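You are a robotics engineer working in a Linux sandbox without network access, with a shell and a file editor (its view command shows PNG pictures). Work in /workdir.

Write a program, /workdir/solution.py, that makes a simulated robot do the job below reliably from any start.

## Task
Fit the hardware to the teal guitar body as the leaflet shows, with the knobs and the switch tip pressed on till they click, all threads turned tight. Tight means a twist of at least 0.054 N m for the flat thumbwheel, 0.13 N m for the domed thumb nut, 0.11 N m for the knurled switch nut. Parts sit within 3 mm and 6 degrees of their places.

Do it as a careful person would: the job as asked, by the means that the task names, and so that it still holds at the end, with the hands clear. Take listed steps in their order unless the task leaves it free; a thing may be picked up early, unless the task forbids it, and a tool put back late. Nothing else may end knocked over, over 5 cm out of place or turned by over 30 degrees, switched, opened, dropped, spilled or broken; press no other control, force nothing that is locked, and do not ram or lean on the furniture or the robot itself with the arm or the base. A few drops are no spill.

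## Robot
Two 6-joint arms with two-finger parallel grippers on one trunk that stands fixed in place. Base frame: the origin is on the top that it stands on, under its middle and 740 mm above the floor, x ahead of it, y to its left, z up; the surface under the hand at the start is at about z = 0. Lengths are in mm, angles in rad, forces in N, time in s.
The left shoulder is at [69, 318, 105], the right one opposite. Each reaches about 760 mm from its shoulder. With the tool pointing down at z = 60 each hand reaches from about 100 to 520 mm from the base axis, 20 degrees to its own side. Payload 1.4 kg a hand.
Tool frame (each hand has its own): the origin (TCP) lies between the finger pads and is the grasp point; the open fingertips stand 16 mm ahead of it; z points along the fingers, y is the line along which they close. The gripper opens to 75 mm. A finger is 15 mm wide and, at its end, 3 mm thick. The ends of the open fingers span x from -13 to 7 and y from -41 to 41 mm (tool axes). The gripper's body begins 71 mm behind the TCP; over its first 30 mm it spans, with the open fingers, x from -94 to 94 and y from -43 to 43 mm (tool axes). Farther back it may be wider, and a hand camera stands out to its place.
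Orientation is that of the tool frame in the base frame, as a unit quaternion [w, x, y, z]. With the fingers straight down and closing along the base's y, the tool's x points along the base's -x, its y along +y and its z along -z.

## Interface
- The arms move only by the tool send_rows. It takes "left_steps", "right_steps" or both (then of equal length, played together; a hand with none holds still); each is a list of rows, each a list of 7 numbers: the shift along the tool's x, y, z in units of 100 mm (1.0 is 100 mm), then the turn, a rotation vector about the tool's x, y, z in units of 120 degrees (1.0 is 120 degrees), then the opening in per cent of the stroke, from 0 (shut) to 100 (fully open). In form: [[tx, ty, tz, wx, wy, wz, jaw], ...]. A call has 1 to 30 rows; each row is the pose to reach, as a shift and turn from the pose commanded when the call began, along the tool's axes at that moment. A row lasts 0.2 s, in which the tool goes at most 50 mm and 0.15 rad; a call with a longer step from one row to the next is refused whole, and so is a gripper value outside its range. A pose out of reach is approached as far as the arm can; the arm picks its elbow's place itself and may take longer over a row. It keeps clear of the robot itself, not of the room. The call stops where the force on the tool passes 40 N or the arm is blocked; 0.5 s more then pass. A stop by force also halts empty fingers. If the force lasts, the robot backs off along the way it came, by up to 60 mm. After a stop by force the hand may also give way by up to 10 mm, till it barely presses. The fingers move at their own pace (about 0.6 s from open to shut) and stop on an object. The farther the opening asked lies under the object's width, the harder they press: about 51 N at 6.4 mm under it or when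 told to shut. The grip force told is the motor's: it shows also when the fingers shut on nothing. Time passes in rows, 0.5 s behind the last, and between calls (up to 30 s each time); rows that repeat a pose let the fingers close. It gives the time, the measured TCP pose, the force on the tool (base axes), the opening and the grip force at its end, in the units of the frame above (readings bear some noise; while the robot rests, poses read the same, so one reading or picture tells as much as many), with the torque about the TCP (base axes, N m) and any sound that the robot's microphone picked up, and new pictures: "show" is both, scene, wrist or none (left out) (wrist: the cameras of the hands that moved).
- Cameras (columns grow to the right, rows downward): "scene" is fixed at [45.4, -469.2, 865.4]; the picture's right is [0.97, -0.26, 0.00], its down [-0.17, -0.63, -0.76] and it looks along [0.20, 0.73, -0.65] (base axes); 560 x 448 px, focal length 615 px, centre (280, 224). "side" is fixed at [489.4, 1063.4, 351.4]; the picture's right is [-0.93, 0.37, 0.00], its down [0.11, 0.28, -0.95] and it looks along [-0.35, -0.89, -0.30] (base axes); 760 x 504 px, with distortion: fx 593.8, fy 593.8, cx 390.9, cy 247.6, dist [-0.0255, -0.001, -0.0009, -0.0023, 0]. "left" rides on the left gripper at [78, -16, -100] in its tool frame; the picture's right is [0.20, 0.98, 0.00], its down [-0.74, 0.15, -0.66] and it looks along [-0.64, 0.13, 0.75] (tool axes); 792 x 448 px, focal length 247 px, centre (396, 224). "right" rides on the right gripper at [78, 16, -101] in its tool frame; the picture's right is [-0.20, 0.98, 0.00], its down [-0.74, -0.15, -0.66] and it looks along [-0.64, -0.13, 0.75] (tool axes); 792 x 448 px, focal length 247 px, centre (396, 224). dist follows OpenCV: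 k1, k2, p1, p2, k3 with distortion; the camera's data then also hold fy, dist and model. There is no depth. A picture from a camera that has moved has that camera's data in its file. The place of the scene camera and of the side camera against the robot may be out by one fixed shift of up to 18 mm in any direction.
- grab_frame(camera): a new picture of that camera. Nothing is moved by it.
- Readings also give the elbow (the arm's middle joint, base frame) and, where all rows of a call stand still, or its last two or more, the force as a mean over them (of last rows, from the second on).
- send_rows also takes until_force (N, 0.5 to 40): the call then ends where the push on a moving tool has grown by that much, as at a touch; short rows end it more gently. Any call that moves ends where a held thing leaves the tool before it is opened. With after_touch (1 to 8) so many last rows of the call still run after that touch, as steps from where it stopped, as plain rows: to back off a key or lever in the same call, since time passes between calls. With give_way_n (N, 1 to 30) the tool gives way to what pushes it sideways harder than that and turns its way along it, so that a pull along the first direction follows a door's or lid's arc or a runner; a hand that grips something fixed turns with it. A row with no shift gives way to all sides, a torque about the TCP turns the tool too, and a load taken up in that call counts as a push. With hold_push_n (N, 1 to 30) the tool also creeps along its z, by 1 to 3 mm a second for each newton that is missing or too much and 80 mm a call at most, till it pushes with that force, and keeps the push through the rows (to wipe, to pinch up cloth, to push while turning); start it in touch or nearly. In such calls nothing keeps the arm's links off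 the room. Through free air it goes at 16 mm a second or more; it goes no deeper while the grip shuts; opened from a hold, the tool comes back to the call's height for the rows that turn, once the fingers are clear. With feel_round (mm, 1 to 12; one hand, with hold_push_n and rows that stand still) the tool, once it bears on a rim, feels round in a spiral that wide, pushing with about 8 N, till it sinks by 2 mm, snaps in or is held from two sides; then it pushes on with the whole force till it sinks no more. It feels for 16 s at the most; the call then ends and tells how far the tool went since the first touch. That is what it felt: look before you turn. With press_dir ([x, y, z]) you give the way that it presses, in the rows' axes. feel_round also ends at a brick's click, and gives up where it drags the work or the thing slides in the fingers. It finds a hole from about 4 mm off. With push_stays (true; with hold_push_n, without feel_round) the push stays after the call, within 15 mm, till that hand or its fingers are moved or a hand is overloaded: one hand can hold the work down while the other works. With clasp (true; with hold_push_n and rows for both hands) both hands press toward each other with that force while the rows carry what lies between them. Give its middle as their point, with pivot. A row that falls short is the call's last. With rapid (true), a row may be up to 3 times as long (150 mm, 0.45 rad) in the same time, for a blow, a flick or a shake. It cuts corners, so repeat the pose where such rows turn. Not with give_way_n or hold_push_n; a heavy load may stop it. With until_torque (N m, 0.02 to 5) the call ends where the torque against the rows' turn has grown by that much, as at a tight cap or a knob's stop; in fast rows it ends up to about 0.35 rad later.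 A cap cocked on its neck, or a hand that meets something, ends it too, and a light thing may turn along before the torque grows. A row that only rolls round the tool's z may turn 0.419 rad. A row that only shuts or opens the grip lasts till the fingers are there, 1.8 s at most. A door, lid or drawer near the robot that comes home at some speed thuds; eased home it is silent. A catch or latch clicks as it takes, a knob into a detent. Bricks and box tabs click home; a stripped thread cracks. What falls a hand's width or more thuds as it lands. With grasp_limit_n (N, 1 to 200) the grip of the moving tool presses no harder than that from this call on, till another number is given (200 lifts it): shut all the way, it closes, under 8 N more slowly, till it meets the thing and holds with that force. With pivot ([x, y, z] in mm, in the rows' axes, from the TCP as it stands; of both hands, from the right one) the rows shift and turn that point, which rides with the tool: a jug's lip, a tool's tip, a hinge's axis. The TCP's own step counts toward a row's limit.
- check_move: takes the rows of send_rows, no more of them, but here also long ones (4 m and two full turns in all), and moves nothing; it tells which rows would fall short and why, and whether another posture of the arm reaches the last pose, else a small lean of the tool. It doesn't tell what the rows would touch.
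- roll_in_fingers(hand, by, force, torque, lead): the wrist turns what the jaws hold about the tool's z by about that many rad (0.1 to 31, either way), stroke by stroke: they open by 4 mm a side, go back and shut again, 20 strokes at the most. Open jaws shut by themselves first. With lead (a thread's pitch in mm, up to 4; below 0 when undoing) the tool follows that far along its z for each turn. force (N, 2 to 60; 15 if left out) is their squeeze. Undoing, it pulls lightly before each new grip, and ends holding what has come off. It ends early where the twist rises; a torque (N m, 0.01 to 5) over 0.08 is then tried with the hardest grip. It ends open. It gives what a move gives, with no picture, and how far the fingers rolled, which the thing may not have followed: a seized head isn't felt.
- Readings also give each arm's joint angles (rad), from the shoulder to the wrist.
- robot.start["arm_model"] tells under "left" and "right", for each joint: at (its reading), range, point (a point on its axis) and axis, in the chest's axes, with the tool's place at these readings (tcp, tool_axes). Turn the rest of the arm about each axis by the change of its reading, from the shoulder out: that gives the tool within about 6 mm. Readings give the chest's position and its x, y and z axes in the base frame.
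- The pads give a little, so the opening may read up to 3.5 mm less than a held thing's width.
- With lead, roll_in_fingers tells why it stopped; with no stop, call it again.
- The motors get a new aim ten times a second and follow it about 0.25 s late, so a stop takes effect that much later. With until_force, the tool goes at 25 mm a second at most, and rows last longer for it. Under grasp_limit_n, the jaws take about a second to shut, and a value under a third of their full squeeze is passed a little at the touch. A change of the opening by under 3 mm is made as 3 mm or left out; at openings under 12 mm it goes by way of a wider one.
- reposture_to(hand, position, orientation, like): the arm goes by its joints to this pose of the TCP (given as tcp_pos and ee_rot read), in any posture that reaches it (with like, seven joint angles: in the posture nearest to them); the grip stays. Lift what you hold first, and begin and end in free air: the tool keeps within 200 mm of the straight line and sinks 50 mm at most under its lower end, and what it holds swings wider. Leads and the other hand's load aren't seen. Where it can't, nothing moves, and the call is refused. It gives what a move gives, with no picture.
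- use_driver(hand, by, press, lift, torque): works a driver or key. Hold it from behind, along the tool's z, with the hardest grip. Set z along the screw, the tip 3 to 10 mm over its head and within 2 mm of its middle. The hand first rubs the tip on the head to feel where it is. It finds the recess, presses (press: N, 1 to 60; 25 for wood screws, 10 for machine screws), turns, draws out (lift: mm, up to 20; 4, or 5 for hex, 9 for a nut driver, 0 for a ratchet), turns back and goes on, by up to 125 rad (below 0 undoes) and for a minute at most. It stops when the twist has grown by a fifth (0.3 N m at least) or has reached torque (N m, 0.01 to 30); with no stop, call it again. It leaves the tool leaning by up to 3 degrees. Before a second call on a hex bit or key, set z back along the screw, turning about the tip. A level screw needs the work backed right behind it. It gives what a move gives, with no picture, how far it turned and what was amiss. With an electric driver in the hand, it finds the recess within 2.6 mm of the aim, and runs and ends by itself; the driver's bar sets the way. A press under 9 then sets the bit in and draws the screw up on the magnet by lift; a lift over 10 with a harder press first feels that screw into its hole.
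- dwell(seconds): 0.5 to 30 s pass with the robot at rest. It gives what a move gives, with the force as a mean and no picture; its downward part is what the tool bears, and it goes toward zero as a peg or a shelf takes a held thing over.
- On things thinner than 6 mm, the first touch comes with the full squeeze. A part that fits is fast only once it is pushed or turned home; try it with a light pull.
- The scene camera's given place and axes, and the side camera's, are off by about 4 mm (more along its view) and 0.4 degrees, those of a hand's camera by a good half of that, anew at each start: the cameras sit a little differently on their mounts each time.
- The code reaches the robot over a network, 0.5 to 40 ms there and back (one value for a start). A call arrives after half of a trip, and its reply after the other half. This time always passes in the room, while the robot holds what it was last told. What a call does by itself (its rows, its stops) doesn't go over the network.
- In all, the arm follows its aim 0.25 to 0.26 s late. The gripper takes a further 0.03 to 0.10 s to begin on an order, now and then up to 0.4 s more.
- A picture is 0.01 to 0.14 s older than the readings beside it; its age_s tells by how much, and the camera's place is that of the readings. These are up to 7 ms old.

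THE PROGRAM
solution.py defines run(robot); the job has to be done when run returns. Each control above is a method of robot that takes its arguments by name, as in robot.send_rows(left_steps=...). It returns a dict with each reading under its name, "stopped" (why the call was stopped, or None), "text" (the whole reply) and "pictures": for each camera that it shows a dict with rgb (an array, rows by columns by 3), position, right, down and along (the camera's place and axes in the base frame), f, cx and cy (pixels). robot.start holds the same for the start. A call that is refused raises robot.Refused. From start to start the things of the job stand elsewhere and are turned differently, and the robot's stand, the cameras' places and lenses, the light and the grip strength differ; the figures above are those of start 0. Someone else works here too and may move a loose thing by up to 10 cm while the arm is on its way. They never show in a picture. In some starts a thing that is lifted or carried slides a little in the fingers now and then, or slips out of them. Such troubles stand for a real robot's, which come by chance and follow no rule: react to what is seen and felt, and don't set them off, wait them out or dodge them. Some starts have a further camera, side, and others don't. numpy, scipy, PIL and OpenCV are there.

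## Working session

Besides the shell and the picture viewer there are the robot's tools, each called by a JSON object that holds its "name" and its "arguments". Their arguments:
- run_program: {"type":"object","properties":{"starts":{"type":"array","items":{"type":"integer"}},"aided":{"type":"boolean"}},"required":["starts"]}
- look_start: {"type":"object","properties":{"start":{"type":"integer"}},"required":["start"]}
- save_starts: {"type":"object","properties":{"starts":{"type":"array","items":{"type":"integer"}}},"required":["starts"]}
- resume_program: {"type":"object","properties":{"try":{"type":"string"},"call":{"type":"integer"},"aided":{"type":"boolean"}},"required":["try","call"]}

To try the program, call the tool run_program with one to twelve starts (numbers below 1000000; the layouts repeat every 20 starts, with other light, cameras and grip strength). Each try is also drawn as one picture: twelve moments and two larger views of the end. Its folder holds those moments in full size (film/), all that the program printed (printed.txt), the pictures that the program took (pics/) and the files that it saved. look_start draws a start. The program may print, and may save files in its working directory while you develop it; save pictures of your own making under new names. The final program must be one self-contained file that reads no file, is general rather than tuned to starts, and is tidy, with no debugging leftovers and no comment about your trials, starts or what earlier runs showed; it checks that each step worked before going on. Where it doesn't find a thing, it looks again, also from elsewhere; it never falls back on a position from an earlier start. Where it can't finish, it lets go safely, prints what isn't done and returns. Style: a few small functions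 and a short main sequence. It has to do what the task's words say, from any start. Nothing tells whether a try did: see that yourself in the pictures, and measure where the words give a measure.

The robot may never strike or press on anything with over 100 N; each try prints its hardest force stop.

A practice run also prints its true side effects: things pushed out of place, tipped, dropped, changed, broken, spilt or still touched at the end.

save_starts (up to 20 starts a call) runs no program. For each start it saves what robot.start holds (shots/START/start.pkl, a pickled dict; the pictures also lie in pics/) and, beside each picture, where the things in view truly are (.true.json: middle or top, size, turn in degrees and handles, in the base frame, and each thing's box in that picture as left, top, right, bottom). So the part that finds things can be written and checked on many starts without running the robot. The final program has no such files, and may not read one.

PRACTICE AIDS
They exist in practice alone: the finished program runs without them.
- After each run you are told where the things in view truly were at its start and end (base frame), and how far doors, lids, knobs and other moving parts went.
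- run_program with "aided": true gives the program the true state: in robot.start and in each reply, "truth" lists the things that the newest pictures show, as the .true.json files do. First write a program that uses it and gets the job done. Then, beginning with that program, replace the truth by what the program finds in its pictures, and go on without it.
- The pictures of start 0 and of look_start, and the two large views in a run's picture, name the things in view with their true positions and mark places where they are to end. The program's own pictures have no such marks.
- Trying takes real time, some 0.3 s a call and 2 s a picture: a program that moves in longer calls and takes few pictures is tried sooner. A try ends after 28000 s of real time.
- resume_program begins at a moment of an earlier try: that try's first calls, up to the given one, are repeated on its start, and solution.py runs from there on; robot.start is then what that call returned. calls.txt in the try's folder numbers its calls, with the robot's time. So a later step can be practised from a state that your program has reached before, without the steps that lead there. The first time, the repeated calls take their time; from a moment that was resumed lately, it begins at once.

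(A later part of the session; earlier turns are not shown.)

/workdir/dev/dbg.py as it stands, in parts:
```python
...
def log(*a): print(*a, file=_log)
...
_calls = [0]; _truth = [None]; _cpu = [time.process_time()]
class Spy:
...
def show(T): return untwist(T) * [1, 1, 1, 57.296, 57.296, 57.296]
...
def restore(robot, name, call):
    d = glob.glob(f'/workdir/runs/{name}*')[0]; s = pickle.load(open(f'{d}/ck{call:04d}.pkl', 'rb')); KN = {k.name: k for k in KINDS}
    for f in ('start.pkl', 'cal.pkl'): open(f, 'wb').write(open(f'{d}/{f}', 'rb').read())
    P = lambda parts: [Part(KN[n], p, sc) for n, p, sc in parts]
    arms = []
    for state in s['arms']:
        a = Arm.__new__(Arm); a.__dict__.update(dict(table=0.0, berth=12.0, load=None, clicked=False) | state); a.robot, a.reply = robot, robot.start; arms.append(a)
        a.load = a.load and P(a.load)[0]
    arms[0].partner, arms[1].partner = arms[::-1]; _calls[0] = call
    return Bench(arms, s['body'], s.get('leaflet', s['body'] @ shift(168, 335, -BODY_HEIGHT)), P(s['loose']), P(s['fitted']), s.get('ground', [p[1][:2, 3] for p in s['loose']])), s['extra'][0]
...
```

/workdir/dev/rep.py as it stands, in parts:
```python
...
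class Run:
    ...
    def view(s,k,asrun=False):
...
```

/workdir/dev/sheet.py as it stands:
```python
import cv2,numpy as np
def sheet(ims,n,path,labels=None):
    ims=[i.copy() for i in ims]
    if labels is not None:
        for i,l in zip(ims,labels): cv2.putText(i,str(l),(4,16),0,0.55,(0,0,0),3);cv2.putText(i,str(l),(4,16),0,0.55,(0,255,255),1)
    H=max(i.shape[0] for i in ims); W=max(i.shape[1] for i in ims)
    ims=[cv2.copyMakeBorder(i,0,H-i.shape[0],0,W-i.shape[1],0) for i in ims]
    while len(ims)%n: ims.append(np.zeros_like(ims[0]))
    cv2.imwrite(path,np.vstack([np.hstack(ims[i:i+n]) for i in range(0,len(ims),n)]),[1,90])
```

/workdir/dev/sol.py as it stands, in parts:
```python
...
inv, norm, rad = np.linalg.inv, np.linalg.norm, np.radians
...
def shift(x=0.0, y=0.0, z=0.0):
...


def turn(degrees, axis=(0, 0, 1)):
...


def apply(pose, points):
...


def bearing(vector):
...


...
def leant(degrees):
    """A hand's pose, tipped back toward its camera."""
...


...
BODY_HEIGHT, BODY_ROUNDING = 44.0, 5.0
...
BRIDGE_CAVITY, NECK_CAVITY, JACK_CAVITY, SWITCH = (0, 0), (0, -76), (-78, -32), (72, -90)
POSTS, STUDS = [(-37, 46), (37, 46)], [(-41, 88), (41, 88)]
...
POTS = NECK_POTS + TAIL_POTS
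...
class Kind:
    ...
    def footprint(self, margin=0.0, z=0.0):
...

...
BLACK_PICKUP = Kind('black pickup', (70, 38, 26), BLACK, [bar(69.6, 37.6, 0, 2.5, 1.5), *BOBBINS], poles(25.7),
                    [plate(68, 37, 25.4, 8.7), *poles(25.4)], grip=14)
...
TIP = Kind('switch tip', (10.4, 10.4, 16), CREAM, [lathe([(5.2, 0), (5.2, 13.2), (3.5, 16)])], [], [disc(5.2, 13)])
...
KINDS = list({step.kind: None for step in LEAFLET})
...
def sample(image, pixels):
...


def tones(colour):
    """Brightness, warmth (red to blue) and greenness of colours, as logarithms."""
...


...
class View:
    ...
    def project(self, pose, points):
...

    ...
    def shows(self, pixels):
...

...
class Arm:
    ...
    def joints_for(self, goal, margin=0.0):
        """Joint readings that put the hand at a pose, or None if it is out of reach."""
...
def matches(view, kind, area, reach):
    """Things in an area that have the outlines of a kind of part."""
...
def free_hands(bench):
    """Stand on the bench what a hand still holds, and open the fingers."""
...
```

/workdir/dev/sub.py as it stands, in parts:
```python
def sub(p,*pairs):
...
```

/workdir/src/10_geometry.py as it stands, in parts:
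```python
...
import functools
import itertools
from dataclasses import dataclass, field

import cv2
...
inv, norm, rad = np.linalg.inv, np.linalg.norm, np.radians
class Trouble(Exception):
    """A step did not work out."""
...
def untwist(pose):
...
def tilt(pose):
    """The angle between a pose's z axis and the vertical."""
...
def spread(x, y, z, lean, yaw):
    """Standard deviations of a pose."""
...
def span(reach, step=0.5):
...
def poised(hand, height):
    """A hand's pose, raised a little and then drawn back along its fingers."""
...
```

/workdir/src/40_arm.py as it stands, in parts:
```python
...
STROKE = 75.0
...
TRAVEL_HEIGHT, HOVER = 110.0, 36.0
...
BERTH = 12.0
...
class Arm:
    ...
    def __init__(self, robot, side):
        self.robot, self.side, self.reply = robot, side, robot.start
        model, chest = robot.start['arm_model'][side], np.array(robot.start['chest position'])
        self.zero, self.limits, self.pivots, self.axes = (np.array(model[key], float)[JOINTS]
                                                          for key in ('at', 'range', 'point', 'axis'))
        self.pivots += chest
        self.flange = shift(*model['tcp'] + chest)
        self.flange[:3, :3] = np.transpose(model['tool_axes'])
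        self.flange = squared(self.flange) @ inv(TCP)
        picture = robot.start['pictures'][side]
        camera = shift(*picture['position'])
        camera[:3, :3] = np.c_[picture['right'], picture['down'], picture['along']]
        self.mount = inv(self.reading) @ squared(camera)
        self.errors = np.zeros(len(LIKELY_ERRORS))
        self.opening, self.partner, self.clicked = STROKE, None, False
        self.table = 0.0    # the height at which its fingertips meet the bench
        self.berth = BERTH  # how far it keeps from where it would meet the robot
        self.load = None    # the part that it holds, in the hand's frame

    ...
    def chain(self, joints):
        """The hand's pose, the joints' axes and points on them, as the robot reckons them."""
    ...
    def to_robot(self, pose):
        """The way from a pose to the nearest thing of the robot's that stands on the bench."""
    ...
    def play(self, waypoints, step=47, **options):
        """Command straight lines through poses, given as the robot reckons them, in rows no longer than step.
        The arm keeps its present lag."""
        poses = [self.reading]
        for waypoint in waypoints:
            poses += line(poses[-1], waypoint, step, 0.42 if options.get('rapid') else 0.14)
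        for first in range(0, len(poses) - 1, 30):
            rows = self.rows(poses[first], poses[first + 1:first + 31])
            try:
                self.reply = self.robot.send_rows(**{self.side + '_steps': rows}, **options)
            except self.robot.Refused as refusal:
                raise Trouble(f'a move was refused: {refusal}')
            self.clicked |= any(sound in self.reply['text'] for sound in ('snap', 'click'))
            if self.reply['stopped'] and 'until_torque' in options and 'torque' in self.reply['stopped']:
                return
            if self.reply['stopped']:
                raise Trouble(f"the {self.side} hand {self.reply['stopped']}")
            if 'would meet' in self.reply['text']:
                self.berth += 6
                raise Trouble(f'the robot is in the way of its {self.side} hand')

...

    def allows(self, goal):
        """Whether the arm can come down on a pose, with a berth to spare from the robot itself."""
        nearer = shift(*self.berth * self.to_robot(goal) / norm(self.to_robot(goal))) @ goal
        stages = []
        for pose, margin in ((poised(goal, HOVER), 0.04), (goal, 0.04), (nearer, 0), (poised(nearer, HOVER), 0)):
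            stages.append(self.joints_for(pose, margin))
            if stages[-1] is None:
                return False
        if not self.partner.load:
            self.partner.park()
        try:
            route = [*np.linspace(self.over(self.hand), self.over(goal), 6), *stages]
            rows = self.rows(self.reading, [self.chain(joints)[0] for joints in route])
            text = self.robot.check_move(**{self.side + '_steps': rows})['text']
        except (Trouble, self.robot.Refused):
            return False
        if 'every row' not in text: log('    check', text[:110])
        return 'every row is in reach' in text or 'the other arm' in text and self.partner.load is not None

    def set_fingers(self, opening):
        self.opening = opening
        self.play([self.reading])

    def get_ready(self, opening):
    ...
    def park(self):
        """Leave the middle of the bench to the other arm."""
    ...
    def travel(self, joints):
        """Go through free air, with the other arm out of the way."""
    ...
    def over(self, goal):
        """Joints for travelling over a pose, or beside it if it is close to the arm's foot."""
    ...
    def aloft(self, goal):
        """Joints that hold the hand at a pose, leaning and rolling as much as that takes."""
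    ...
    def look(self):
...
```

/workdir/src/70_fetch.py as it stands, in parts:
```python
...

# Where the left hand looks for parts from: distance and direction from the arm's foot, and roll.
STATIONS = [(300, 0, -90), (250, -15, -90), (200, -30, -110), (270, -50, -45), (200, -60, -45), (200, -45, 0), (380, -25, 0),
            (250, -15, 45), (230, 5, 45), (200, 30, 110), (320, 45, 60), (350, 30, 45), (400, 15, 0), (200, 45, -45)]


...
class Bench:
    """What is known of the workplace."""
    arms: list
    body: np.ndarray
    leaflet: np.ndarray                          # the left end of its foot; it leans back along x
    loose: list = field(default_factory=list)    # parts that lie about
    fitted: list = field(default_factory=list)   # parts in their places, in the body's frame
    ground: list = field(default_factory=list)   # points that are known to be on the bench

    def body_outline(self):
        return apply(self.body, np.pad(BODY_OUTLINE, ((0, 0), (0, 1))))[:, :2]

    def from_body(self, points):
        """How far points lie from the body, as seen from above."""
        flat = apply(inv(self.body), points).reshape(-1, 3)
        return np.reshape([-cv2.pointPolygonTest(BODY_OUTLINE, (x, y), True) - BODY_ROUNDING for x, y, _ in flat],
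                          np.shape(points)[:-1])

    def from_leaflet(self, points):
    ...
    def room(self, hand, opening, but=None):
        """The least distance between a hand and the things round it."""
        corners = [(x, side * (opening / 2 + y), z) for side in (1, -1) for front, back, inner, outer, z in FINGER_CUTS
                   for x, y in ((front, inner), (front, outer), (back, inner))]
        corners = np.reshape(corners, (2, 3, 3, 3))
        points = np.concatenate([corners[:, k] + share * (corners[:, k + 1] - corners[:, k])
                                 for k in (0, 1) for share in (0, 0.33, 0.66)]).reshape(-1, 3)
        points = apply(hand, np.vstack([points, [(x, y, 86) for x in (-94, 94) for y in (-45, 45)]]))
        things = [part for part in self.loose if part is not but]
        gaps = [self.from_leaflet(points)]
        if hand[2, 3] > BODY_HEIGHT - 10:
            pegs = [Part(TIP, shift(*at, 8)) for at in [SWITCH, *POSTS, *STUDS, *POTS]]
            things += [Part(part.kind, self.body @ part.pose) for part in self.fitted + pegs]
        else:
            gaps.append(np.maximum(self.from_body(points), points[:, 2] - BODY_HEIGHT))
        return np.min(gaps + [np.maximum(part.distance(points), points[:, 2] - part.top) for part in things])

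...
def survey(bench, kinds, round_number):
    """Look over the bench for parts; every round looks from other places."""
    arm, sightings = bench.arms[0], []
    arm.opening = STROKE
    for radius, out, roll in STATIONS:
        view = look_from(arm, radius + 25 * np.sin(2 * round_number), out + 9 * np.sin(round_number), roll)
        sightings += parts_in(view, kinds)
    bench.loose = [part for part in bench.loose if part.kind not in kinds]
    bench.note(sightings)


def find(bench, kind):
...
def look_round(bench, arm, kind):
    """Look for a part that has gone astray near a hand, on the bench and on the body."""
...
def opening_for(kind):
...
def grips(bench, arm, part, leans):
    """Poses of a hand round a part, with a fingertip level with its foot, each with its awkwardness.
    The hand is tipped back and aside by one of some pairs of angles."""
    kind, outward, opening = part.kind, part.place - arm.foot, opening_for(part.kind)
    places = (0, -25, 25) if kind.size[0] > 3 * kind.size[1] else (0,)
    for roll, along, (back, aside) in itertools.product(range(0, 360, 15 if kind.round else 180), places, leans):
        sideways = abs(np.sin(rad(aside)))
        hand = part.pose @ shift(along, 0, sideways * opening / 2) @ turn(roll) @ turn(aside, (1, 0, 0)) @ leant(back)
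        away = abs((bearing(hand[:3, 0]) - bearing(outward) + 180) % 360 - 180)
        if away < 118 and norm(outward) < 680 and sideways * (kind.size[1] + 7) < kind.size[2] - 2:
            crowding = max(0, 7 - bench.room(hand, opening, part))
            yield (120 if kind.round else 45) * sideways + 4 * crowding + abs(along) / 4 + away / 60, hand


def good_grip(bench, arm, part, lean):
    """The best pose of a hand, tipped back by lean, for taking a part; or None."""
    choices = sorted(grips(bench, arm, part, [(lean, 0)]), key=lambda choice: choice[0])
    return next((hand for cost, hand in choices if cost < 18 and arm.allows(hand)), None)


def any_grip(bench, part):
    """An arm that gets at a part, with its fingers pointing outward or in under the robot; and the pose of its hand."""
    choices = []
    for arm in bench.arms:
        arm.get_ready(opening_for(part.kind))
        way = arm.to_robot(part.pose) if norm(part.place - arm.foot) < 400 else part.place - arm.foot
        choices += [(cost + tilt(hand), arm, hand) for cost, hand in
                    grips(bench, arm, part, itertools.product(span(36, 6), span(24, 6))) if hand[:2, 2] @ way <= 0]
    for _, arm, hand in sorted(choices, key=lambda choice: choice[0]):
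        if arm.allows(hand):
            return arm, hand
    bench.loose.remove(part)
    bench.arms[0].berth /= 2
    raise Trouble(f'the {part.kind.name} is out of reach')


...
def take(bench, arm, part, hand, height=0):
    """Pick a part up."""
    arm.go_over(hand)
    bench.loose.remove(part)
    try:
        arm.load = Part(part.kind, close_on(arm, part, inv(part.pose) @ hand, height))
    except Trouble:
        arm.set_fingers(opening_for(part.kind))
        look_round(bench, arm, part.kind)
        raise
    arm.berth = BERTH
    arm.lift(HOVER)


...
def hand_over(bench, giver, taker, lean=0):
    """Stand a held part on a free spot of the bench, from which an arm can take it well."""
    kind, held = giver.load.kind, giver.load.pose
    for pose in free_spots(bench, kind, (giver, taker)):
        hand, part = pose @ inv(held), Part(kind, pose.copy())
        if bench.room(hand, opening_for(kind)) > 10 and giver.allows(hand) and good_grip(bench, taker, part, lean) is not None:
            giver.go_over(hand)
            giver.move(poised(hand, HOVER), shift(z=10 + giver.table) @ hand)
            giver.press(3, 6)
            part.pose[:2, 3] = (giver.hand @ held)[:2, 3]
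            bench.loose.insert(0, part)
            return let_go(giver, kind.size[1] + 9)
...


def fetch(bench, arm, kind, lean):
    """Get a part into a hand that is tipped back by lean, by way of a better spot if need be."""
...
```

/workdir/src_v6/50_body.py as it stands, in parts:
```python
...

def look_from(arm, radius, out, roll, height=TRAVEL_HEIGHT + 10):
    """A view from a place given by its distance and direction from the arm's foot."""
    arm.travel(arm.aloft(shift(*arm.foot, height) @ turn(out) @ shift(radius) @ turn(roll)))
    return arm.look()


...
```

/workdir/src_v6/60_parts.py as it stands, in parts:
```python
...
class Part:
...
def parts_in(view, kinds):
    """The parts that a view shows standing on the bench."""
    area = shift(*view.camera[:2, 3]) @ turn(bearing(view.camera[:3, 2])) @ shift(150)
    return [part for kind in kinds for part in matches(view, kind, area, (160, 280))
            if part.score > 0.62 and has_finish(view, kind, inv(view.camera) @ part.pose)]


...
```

View /tmp/a.png

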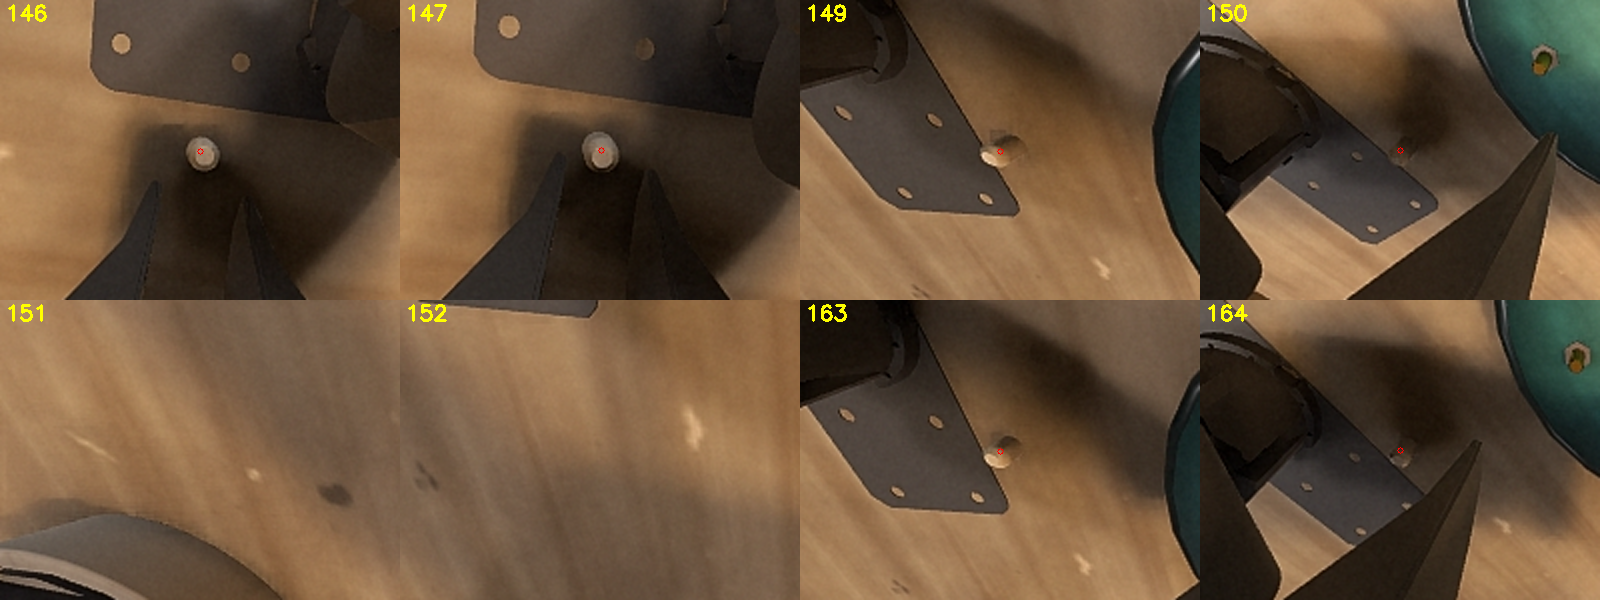

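```bash
cd /workdir/dev; cat rep.py; cat > t6.py <<'P'
from rep import *
import sol
def fin(view, kind, pose):
    height = kind.face[0][0, 2]
    rim = kind.footprint(4)
    rim[:, 2] = np.where(rim[:, :2] @ inv(pose)[:2, 3] < 0, height, 0)
    face = kind.face[0] * [*(1 - 3.6 / np.ptp(kind.face[0], axis=0)[:2]), 1]
    rim, face = (view.project(pose, np.vstack([loop, (loop + np.roll(loop, 1, 0)) / 2])) for loop in (rim, face))
    if view.shows(face).mean() < 0.7 or view.shows(rim).mean() < 0.3: return 'hidden'
    rim, face = (tones(sample(view.image, pixels[view.shows(pixels)])) for pixels in (rim, face))
    return np.median(face, 0) - np.median(rim, 0), (abs(rim - view.bench_tones) < [0.8, 0.3, 0.09]).all(1).mean(), (abs(rim - view.bench_tones) < [0.8, 0.3, 0.09]).mean(0)
R=Run(sys.argv[1]); at=np.array([float(sys.argv[2]),float(sys.argv[3])])
for k in eval(sys.argv[4]):
    v=R.view(k); p=v.project(inv(v.camera),np.array([[*at,8]]))
    if not v.shows(p)[0]: continue
    area = shift(*v.camera[:2, 3]) @ turn(bearing(v.camera[:3, 2])) @ shift(150)
    ms=[m for m in matches(v,TIP,area,(160,280)) if norm(m.place-at)<15]
    print(k, p.round(), 'local', apply(inv(area),[*at,0]).round(), [(m.place.round(1), round(m.score,2), fin(v,TIP,inv(v.camera)@m.pose)) for m in ms])
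P
python3 t6.py 033_start95 99 239 "[*range(14,28),*range(148,190)]"; python3 t6.py 033_start93 109 192 "[*range(14,28),*range(170,205)]"
```

```text
from sol import *
from sheet import sheet
import pickle,glob,time,sys,re
np.set_printoptions(precision=2,suppress=True,linewidth=200)
def show(T): return untwist(T)*[1,1,1,57.296,57.296,57.296]
class Rob: pass
class Run:
    def __init__(s,name):
        s.dir=glob.glob(f'../runs/{name}*')[0];r=Rob();r.start=pickle.load(open(s.dir+'/start.pkl','rb'));s.arms={h:Arm(r,h) for h in('left','right')}
        try:
            s.body,cal,s.ncal=pickle.load(open(s.dir+'/cal.pkl','rb'))
            for a,(e,m) in zip(s.arms.values(),cal):a.errors,a.mount=e,m
        except FileNotFoundError: pass
        s.n=len(glob.glob(s.dir+'/v*.png'))
    def view(s,k,asrun=False):
        d=pickle.load(open(f'{s.dir}/v{k:03d}.pkl','rb'));a=s.arms[d['side']];j=np.zeros(7);j[JOINTS]=d['joints']
        a.reply={a.side+'_joint angles':j,a.side+'_finger_gap':d['gap']}
        rgb=cv2.imread(f'{s.dir}/v{k:03d}.png')[:,:,::-1];v=View(dict(rgb=rgb,f=247.4,cx=396,cy=224),a);v.rgb=rgb;v.arm=a;v.d=d;return v
def canvas(v,s=1,gamma=1):return cv2.resize(np.ascontiguousarray((255*(v.rgb[:,:,::-1]/255.)**gamma).astype(np.uint8)),None,fx=s,fy=s,interpolation=cv2.INTER_CUBIC)
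def dots(im,v,shape,T,s=1,col=(0,0,255),screens=(),body=False):
    P,n=v.outline(shape,T,screens,body)
    for u in (v.project(T,P)+.5)*s-.5: cv2.circle(im,tuple(np.round(u*16).astype(int)),8 if s<3 else 14,col,-1,cv2.LINE_AA,4)
import json
NAMES={'open black pickup':'black pickup','cream pickup ring':'ring','covered gold pickup':'gold pickup','saddle bridge':'bridge','tailpiece':'tailpiece','jack plate':'jack plate','cream switch washer':'washer','flat thumbwheel':'thumbwheel','domed thumb nut':'domed nut','black knob':'black knob','orange knob':'orange knob'}
def truth(start):
    out={}
    for f in glob.glob(f'../shots/{start%20}/pics/*.true.json'):
        for t in json.load(open(f))['things']:
            if t['name'] in NAMES: out[(t['name'],*t['centre'])]=(NAMES[t['name']],shift(*t['centre'][:2])@turn(t['yaw']+(90 if t['size'][1]>t['size'][0]+5 else 0)),t['size'][2])
    return list(out.values())
SURV=[f'012_start{s}' for s in(21,22,24,25,27,28,29,30)]+['011_start3','011_start6']
def startof(R):return int(R.dir.split('start')[-1])
14 [[111. 131.]] local [ -63. -267.    0.] [(array([ 99.8, 239.6]), np.float64(0.68), (array([ 0.35, -0.07,  0.01], dtype=float32), np.float64(1.0), array([1., 1., 1.])))]
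15 [[182. 135.]] local [ -58. -202.    0.] [(array([102.3, 249.5]), np.float64(0.33), (array([ 0.35, -0.05, -0.01], dtype=float32), np.float64(0.4166666666666667), array([0.44, 0.98, 1.  ])))]
16 [[272. 178.]] local [ -15. -130.    0.] []
23 [[598. 168.]] local [-29. 206.   0.] []
148 [[ 76. 129.]] local [ -63. -298.    0.] []
149 [[149. 136.]] local [ -57. -233.    0.] []
150 [[252. 185.]] local [  -4. -157.    0.] []
157 [[612. 181.]] local [-11. 232.   0.] []
162 [[123. 142.]] local [ -57. -259.    0.] [(array([ 99.1, 239.6]), np.float64(0.59), (array([ 0.35, -0.11, -0.  ], dtype=float32), np.float64(0.7916666666666666), array([1.  , 0.79, 1.  ])))]
163 [[194. 144.]] local [ -50. -194.    0.] [(array([ 99.6, 238.3]), np.float64(0.6), (array([ 0.45, -0.13, -0.  ], dtype=float32), np.float64(1.0), array([1., 1., 1.])))]
164 [[289. 182.]] local [  -9. -115.    0.] []
171 [[589. 164.]] local [-29. 198.   0.] [(array([ 97.6, 241.1]), np.float64(0.56), (array([ 0.34, -0.16, -0.01], dtype=float32), np.float64(0.7916666666666666), array([1.  , 0.79, 1.  ]))), (array([102.9, 251.1]), np.float64(0.2), (array([-0.35, -0.14, -0.03], dtype=float32), np.float64(1.0), array([1., 1., 1.])))]
176 [[115. 136.]] local [ -62. -262.    0.] []
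177 [[187. 138.]] local [ -56. -198.    0.] []
178 [[280. 178.]] local [ -14. -123.    0.] []
185 [[591. 166.]] local [-29. 200.   0.] [(array([108.4, 247.2]), np.float64(0.25), (array([-0.26,  0.04,  0.01], dtype=float32), np.float64(1.0), array([1., 1., 1.]))), (array([ 97.8, 240.5]), np.float64(0.53), (array([ 0.38, -0.09,  0.  ], dtype=float32), np.float64(0.75), array([1.  , 0.75, 1.  ])))]
14 [[137. 177.]] local [ -19. -270.    0.] []
15 [[212. 177.]] local [ -14. -194.    0.] [(array([105.8, 192.3]), np.float64(0.72), (array([ 0.25, -0.24, -0.02], dtype=float32), np.float64(1.0), array([1., 1., 1.])))]
18 [[311.  34.]] local [-136.  -61.    0.] [(array([108.9, 192.5]), np.float64(0.86), (array([ 0.47, -0.33, -0.01], dtype=float32), np.float64(1.0), array([1., 1., 1.])))]
23 [[651. 137.]] local [-58. 241.   0.] [(array([108.1, 193.2]), np.float64(0.78), (array([ 0.27, -0.23, -0.02], dtype=float32), np.float64(1.0), array([1., 1., 1.])))]
170 [[101. 173.]] local [ -20. -308.    0.] []
171 [[179. 178.]] local [ -15. -229.    0.] [(array([106.3, 192.5]), np.float64(0.72), (array([ 0.27, -0.21, -0.01], dtype=float32), np.float64(1.0), array([1., 1., 1.])))]
174 [[271.  11.]] local [-147.  -86.    0.] []
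179 [[669. 155.]] local [-41. 271.   0.] [(array([109.6, 194. ]), np.float64(0.73), (array([ 0.28, -0.21, -0.01], dtype=float32), np.float64(1.0), array([1., 1., 1.])))]
184 [[403. 159.]] local [-157.   29.    0.] [(array([114.6, 188.5]), np.float64(0.53), (array([-0.35, -0.07, -0.  ], dtype=float32), np.float64(0.875), array([1.  , 0.88, 1.  ]))), (array([104.8, 194. ]), np.float64(0.5), (array([ 0.56, -0.2 , -0.01], dtype=float32), np.float64(1.0), array([1., 1., 1.])))]
187 [[489.  81.]] local [-105.   74.    0.] [(array([109. , 194.2]), np.float64(0.94), (array([ 0.59, -0.24, -0.02], dtype=float32), np.float64(0.8958333333333334), array([1. , 0.9, 1. ]))), (array([113. , 184.8]), np.float64(0.18), (array([-0.34, -0.05, -0.  ], dtype=float32), np.float64(0.8125), array([1.  , 0.81, 1.  ])))]
190 [[489.  85.]] local [-103.   74.    0.] [(array([109.3, 193.1]), np.float64(0.92), (array([ 0.59, -0.24, -0.02], dtype=float32), np.float64(0.875), array([1.  , 0.88, 1.  ]))), (array([114.3, 183.4]), np.float64(0.23), (array([-0.25, -0.05, -0.  ], dtype=float32), np.float64(0.8541666666666666), array([1.  , 0.85, 1.  ])))]
191 [[106. 179.]] local [ -15. -306.    0.] []
192 [[179. 179.]] local [ -13. -228.    0.] [(array([104.3, 192.2]), np.float64(0.69), (array([ 0.27, -0.2 , -0.01], dtype=float32), np.float64(1.0), array([1., 1., 1.])))]
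195 [[277.  11.]] local [-148.  -81.    0.] []
200 [[671. 152.]] local [-42. 272.   0.] [(array([109.4, 193.7]), np.float64(0.7), (array([ 0.3 , -0.22, -0.01], dtype=float32), np.float64(1.0), array([1., 1., 1.])))]
```

```bash
cd /workdir/dev; cat > t7.py <<'P'
from rep import *
R=Run('033_start95'); a=R.arms['left']
for z in (60,80,100,120):
    row=[]
    for r in (130,150,170,200,230,260):
        ok=[p for p in range(0,45,3) if a.joints_for(shift(*a.foot,z)@shift(r)@leant(-p),0.04) is not None]
        p=max(ok) if ok else None
        if p is None: row.append('-'); continue
        cam=shift(r,0,z)@leant(-p)@a.mount
        ray=cam[:3,:3]@[0,-215/247,1]; near=cam[:3,3]-ray*cam[2,3]/ray[2]
        row.append('r%d p%d cam(%.0f,%.0f) near %.0f'%(r,p,cam[0,3],cam[2,3],near[0]))
    print(z,row)
P
python3 t7.py; cat cover3.py | head -40
```

```text
60 ['r130 p42 cam(150,202) near -32', 'r150 p39 cam(162,202) near -2', 'r170 p36 cam(175,203) near 27', 'r200 p30 cam(190,203) near 73', 'r230 p27 cam(212,202) near 109', 'r260 p24 cam(235,201) near 145']
80 ['r130 p33 cam(127,223) near -18', 'r150 p30 cam(140,223) near 11', 'r170 p27 cam(152,222) near 39', 'r200 p24 cam(175,221) near 77', 'r230 p21 cam(198,219) near 113', 'r260 p18 cam(220,217) near 150']
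100 ['r130 p21 cam(98,239) near 6', 'r150 p21 cam(118,239) near 26', 'r170 p21 cam(138,239) near 46', 'r200 p18 cam(160,237) near 83', 'r230 p15 cam(183,235) near 120', 'r260 p15 cam(213,235) near 150']
120 ['r130 p12 cam(76,252) near 22', 'r150 p12 cam(96,252) near 42', 'r170 p12 cam(116,252) near 62', 'r200 p12 cam(146,252) near 92', 'r230 p12 cam(176,252) near 122', 'r260 p9 cam(199,249) near 160']
from rep import *
R=Run('028_start75');a=R.arms['left'];v=R.view(14)
G=np.array([(x,y,8) for x in range(70,640,15) for y in range(-90,680,15) if np.hypot(x-60,y-300)>68 and np.hypot(x,y)>75 and np.hypot(x-60,y-300)<600 and not (x>200 and y<70)])
def quality(radius,out,roll):
    try: j=a.aloft(shift(*a.foot,TRAVEL_HEIGHT+10)@turn(out)@shift(radius)@turn(roll))
    except Trouble: return None
    C=a.hand_at(j)@a.mount;u=v.project(inv(C),G);ok=v.shows(u)&(apply(inv(C),G)[:,2]>20)&(u[:,0]>25)&(u[:,0]<767)&(u[:,1]>14)
    area=shift(*C[:2,3])@turn(bearing(C[:3,2]))@shift(150);L=apply(inv(area),G);ok&=(abs(L[:,0])<150)&(abs(L[:,1])<265)
    c=C[:3,3]
    for centre,r,h in (((60,300),45,140),((0,0),55,300)):
        for s in np.linspace(.03,.95,25):
            p=G+s*(c-G);ok&=~((norm(p[:,:2]-centre,axis=1)<r)&(p[:,2]<h))
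    d=norm(G-c,axis=1)
    return ok*(c[2]/d)**1.5   # steep and near is good
def report(S):
    Q=np.sort([quality(*s) for s in S],axis=0)[::-1];return Q[0],Q[1]
def pic(q):
    im=np.zeros((52,39),np.uint8)
    for (x,y,_),t in zip(G,q): im[(y+90)//15,(x-70)//15]=40+215*min(t,1)
    return cv2.resize(cv2.applyColorMap(im[::-1],cv2.COLORMAP_JET),None,fx=9,fy=9,interpolation=0)
cand=[(r,o,ro) for r in (200,250,320) for o in range(-75,76,15) for ro in (-112,-90,-60,0,60,90,112)]
QC={c:quality(*c) for c in cand};S=list(STATIONS);ims=[pic(q) for q in report(S)]
for n in range(4):
    base=[quality(*s) for s in S]
    def merit(q):
        Q=np.sort(base+[q],axis=0)[::-1];return np.minimum(Q[0],.7).sum()+np.minimum(Q[1],.6).sum()
    ok=[c for c in cand if QC[c] is not None and np.hypot(*(a.foot+c[0]*np.array([np.cos(rad(c[1])),np.sin(rad(c[1]))])))>200]
    b=max(ok,key=lambda c:merit(QC[c]));S.append(b);print(b,merit(QC[b]))
ims+=[pic(q) for q in report(S)]
sheet(ims,4,'../view/a.jpg',['best','second','best+','second+'])
```

```bash
cd /workdir/dev; python3 - <<'P'
from sub import sub
sub('50_body.py',('''def look_from(arm, radius, out, roll, height=TRAVEL_HEIGHT + 10):
    """A view from a place given by its distance and direction from the arm's foot."""
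    arm.travel(arm.aloft(shift(*arm.foot, height) @ turn(out) @ shift(radius) @ turn(roll)))
''','''def look_from(arm, radius, out, roll, stoop=0):
    """A view from a place given by its distance and direction from the arm's foot; stooping, it looks down more steeply."""
    place = shift(*arm.foot, TRAVEL_HEIGHT + 10 - stoop) @ turn(out) @ shift(radius)
    arm.travel(arm.aloft(place @ turn(roll) @ leant(-stoop)))
'''))
sub('60_parts.py',('''    area = shift(*view.camera[:2, 3]) @ turn(bearing(view.camera[:3, 2])) @ shift(150)
''','''    ahead = min(150, view.camera[2, 3] * np.tan(rad(tilt(view.camera))) - 50)
    area = shift(*view.camera[:2, 3]) @ turn(bearing(view.camera[:3, 2])) @ shift(ahead)
'''))
sub('70_fetch.py',('''arm's foot, and roll.
STATIONS = [(300, 0, -90), (250, -15, -90), (200, -30, -110), (270, -50, -45), (200, -60, -45), (200, -45, 0), (380, -25, 0),
            (250, -15, 45), (230, 5, 45), (200, 30, 110), (320, 45, 60), (350, 30, 45), (400, 15, 0), (200, 45, -45)]
''','''arm's foot, roll and stoop.
STATIONS = [(300, 0, -90), (250, -15, -90), (200, -30, -110), (270, -50, -45), (200, -60, -45), (175, -50, 0, 20),
            (200, -45, 0), (380, -25, 0), (250, -15, 45), (175, 0, 0, 20), (230, 5, 45), (200, 30, 110), (320, 45, 60),
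            (350, 30, 45), (400, 15, 0), (200, 45, -45), (175, 50, 0, 20)]
'''),
('''    for radius, out, roll in STATIONS:
        view = look_from(arm, radius + 25 * np.sin(2 * round_number), out + 9 * np.sin(round_number), roll)
        sightings += parts_in(view, kinds)
''','''    for radius, out, *turns in STATIONS:
        with contextlib.suppress(Trouble):
            view = look_from(arm, radius + 12 * np.sin(2 * round_number), out + 9 * np.sin(round_number), *turns)
            sightings += parts_in(view, kinds)
'''),
('''    arm.opening = STROKE
    for radius, out''','''    arm.get_ready(STROKE)
    for radius, out'''),
('''    arm.opening = STROKE
    for ahead, roll''','''    arm.get_ready(STROKE)
    for ahead, roll'''),
('''    ground: list = field(default_factory=list)   # points that are known to be on the bench
''','''    ground: list = field(default_factory=list)   # points that are known to be on the bench
    missed: list = field(default_factory=list)   # poses from which a hand did not get a part
'''),
('''        points = apply(hand, np.vstack([points, [(x, y, 86) for x in (-94, 94) for y in (-45, 45)]]))
        things = [part for part in self.loose if part is not but]
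        gaps = [self.from_leaflet(points)]
        if hand[2, 3] > BODY_HEIGHT - 10:
            pegs = [Part(TIP, shift(*at, 8)) for at in [SWITCH, *POSTS, *STUDS, *POTS]]
            things += [Part(part.kind, self.body @ part.pose) for part in self.fitted + pegs]
        else:
            gaps.append(np.maximum(self.from_body(points), points[:, 2] - BODY_HEIGHT))
''','''        points = apply(hand, np.vstack([points, [(x, y, 86) for x in (-94, 76, 94) for y in span(45, 15)]]))
        pegs = [Part(TIP, shift(*at, 10)) for at in [SWITCH, *POSTS, *STUDS]] + [Part(TIP, shift(*at, -4)) for at in POTS]
        things = [part for part in self.loose if part is not but]
        things += [Part(part.kind, self.body @ part.pose) for part in self.fitted + pegs]
        gaps = [self.from_leaflet(points)]
        if hand[2, 3] < BODY_HEIGHT - 10:
            gaps.append(np.maximum(self.from_body(points), points[:, 2] - BODY_HEIGHT))
'''),
('''            crowding = max(0, 7 - bench.room(hand, opening, part))
            yield (120 if kind.round else 45) * sideways + 4 * crowding + abs(along) / 4 + away / 60, hand
''','''            crowding = max(0, 7 - bench.room(hand, opening, part))
            misses = sum(norm(untwist(inv(miss) @ hand) / spread(15, 15, 15, 8, 20)) < 1 for miss in bench.missed)
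            yield (120 if kind.round else 45) * sideways + 5 * crowding + 12 * misses + abs(along) / 4 + away / 60, hand
'''),
('''cost < 18 and arm.allows(hand)''','''cost < 18 and arm.berth(hand) == BERTH'''),
('''    for _, arm, hand in sorted(choices, key=lambda choice: choice[0]):
        if arm.allows(hand):
            return arm, hand
    bench.loose.remove(part)
    bench.arms[0].berth /= 2
    raise Trouble(f'the {part.kind.name} is out of reach')
''','''    least, best = 130, None
    for cost, arm, hand in sorted(choices, key=lambda choice: choice[0]):
        if cost < least:
            cost += 3 * (BERTH - arm.berth(hand))
        if cost < least:
            least, best = cost, (arm, hand)
    if best is None:
        bench.loose.remove(part)
        raise Trouble(f'the {part.kind.name} is out of reach')
    return best
'''),
('''        arm.set_fingers(opening_for(part.kind))
        look_round(bench, arm, part.kind)
        raise
    arm.berth = BERTH
''','''        bench.missed.append(hand)
        arm.set_fingers(opening_for(part.kind))
        look_round(bench, arm, part.kind)
        raise
'''),
('''giver.allows(hand) and''','''giver.berth(hand) == BERTH and'''))
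s=open('../src/40_arm.py').read()
a=s.index('    def allows('); b=s.index('    def set_fingers')
s=s[:a]+'''    def berth(self, goal):
        """How far the hand stays from meeting the robot itself if it comes down on a pose: BERTH at most,
        and minus infinity if it cannot get there."""
        way, stages = self.to_robot(goal) / norm(self.to_robot(goal)), []
        for nearer, height in ((0, HOVER), (0, 6), (0, 0), (BERTH / 3, 0), (BERTH / 1.5, 0), (BERTH, 0)):
            pose = shift(*nearer * way) @ (poised(goal, height) if height else goal)
            stages.append(self.joints_for(pose, 0 if nearer else 0.04))
            if stages[-1] is None:
                return -np.inf
        if not self.partner.load:
            self.partner.park()
        try:
            route = [*np.linspace(self.over(self.hand), self.over(goal), 6), *stages]
            rows = self.rows(self.reading, [self.chain(joints)[0] for joints in route])
            text = self.robot.check_move(**{self.side + '_steps': rows})['text']
        except (Trouble, self.robot.Refused):
            return -np.inf
        short = re.search(r'short: row (\\d+)', text)
        if not short or 'the other arm' in text and self.partner.load:
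            return BERTH
        return {10: 0, 11: BERTH / 3, 12: BERTH / 1.5}.get(int(short[1]), -np.inf)

'''+s[b:]
open('../src/40_arm.py','w').write(s)
sub('40_arm.py',('''        self.berth = BERTH  # how far it keeps from where it would meet the robot
''',''),
('''            if 'would meet' in self.reply['text']:
                self.berth += 6
''','''            if 'would meet' in self.reply['text'] and norm((self.reading - poses[:first + 31][-1])[:3, 3]) > 12:
'''))
sub('10_geometry.py',('''import itertools
''','''import itertools
import re
'''))
sub('../dev/dbg.py',("dict(table=0.0, berth=12.0, load=None, clicked=False) | state)","dict(table=0.0, load=None, clicked=False) | {k: v for k, v in state.items() if k != 'berth'})"))
P
cat > e_near.py <<'P'
def run(robot):
    name, call = ('033_start93', 728) if robot.start['pictures']['scene']['position'][0] < 400 else ('033_start95', 546)
    bench, _ = restore(robot, name, call); _calls[0] = 0
    bench.loose = [p for p in bench.loose if p.kind is not TIP]; bench.fitted = []
    survey(bench, KINDS, 0)
    for p in bench.loose: log(p.kind.name, show(p.pose), p.score)
    bench.loose = [p for p in bench.loose]
    for kind, arm in ((BLACK_PICKUP, bench.arms[0]), (TIP, bench.arms[0])):
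        if kind is BLACK_PICKUP and call == 546: continue
        part = find(bench, kind)
        for _ in range(3):
            try:
                part = find(bench, kind)
                giver, hand = any_grip(bench, part)
                log('GRIP', giver.side, 'roll %.0f pitch %.0f side %.0f' % (bearing(hand[:3, 0]) - bearing(part.place - giver.foot), np.degrees(np.arcsin(hand[2, 0])), np.degrees(np.arcsin(hand[2, 1]))), giver.berth(hand), bench.room(hand, opening_for(kind), part), _calls[0])
                take(bench, giver, part, hand); giver.look()
                hand_over(bench, giver, arm)
                fetch(bench, arm, kind, 0)
                hand_over(bench, arm, arm)
                break
            except Trouble as e: log('TROUBLE', e); free_hands(bench)
_run = run
def run(robot):
    try: _run(Spy(robot))
    except Exception: log(traceback.format_exc()); print('CRASH')
P
python3 build.py dbg.py e_near.py
```

```text
(no output)
```

{"name": "run_program", "arguments": {"starts": [93,95]}}

```text
start 93: the program ran to its end; ended at 234 s after 1343 calls; force stops 0; side effects: hw body is still touched; hw pickup0 is still touched; picture: runs/035_start93/film.png
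truly, at the start (base frame, mm): open black pickup middle [148.0, 227.0, 13.0], turned 12.0 degrees; cream pickup ring middle [377.0, 322.0, 4.0], turned -11.0 degrees; covered gold pickup middle [261.0, 321.0, 13.0], turned 0.0 degrees; cream pickup ring middle [474.0, 318.0, 4.0], turned -1.0 degrees; saddle bridge middle [476.0, 449.0, 7.0], turned -19.0 degrees; tailpiece middle [591.0, 473.0, 7.0], turned 10.0 degrees; jack plate middle [369.0, 520.0, 9.0], turned -85.0 degrees; cream switch washer middle [301.0, 425.0, 2.0], turned -92.0 degrees; flat thumbwheel middle [147.0, 397.0, 3.0], turned -101.0 degrees; domed thumb nut middle [261.0, 511.0, 7.0], turned -60.0 degrees; flat thumbwheel middle [178.0, 471.0, 3.0], turned -75.0 degrees; domed thumb nut middle [313.0, 367.0, 7.0], turned -75.0 degrees; black knob middle [423.0, 522.0, 8.0], turned -119.0 degrees; black knob middle [310.0, 503.0, 8.0], turned -104.0 degrees; orange knob middle [171.0, 319.0, 8.0], turned -87.0 degrees; orange knob middle [240.0, 419.0, 8.0], turned -100.0 degrees
truly, at the end (base frame, mm): open black pickup middle [135.0, 126.0, 13.0], turned 2.0 degrees; cream pickup ring middle [377.0, 322.0, 4.0], turned -11.0 degrees; covered gold pickup middle [261.0, 321.0, 13.0], turned 0.0 degrees; cream pickup ring middle [474.0, 318.0, 4.0], turned -1.0 degrees; saddle bridge middle [476.0, 449.0, 7.0], turned -19.0 degrees; tailpiece middle [591.0, 473.0, 7.0], turned 10.0 degrees; jack plate middle [369.0, 520.0, 9.0], turned -85.0 degrees; cream switch washer middle [301.0, 425.0, 2.0], turned -92.0 degrees; flat thumbwheel middle [147.0, 397.0, 3.0], turned -101.0 degrees; domed thumb nut middle [261.0, 511.0, 7.0], turned -60.0 degrees; flat thumbwheel middle [178.0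, 471.0, 3.0], turned -75.0 degrees; domed thumb nut middle [313.0, 367.0, 7.0], turned -75.0 degrees; black knob middle [423.0, 522.0, 8.0], turned -119.0 degrees; black knob middle [310.0, 503.0, 8.0], turned -104.0 degrees; orange knob middle [171.0, 319.0, 8.0], turned -87.0 degrees; orange knob middle [240.0, 419.0, 8.0], turned -100.0 degrees

start 95: the program ran to its end; ended at 215 s after 641 calls; force stops 0; side effects: none; picture: runs/035_start95/film.png
truly, at the start (base frame, mm): open black pickup middle [216.0, 445.0, 13.0], turned -5.0 degrees; cream pickup ring middle [380.0, 416.0, 4.0], turned -1.0 degrees; covered gold pickup middle [311.0, 434.0, 13.0], turned 8.0 degrees; cream pickup ring middle [459.0, 418.0, 4.0], turned -17.0 degrees; saddle bridge middle [422.0, 577.0, 7.0], turned 8.0 degrees; tailpiece middle [483.0, 598.0, 7.0], turned 28.0 degrees; jack plate middle [377.0, 621.0, 9.0], turned -90.0 degrees; cream switch washer middle [290.0, 536.0, 2.0], turned -86.0 degrees; flat thumbwheel middle [150.0, 646.0, 3.0], turned -87.0 degrees; domed thumb nut middle [274.0, 629.0, 7.0], turned -90.0 degrees; flat thumbwheel middle [272.0, 586.0, 3.0], turned -79.0 degrees; domed thumb nut middle [160.0, 566.0, 7.0], turned -104.0 degrees; black knob middle [376.0, 558.0, 8.0], turned -112.0 degrees; black knob middle [321.0, 591.0, 8.0], turned -115.0 degrees; orange knob middle [114.0, 424.0, 8.0], turned -118.0 degrees; orange knob middle [242.0, 527.0, 8.0], turned -108.0 degrees
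truly, at the end (base frame, mm): open black pickup middle [216.0, 445.0, 13.0], turned -5.0 degrees; cream pickup ring middle [380.0, 416.0, 4.0], turned -1.0 degrees; covered gold pickup middle [311.0, 434.0, 13.0], turned 8.0 degrees; cream pickup ring middle [459.0, 418.0, 4.0], turned -17.0 degrees; saddle bridge middle [422.0, 577.0, 7.0], turned 8.0 degrees; tailpiece middle [483.0, 598.0, 7.0], turned 28.0 degrees; jack plate middle [377.0, 621.0, 9.0], turned -90.0 degrees; cream switch washer middle [290.0, 536.0, 2.0], turned -86.0 degrees; flat thumbwheel middle [150.0, 646.0, 3.0], turned -87.0 degrees; domed thumb nut middle [274.0, 629.0, 7.0], turned -90.0 degrees; flat thumbwheel middle [272.0, 586.0, 3.0], turned -79.0 degrees; domed thumb nut middle [160.0, 566.0, 7.0], turned -104.0 degrees; black knob middle [376.0, 558.0, 8.0], turned -112.0 degrees; black knob middle [321.0, 591.0, 8.0], turned -115.0 degrees; orange knob middle [114.0, 424.0, 8.0], turned -118.0 degrees; orange knob middle [242.0, 527.0, 8.0], turned -108.0 degrees
```

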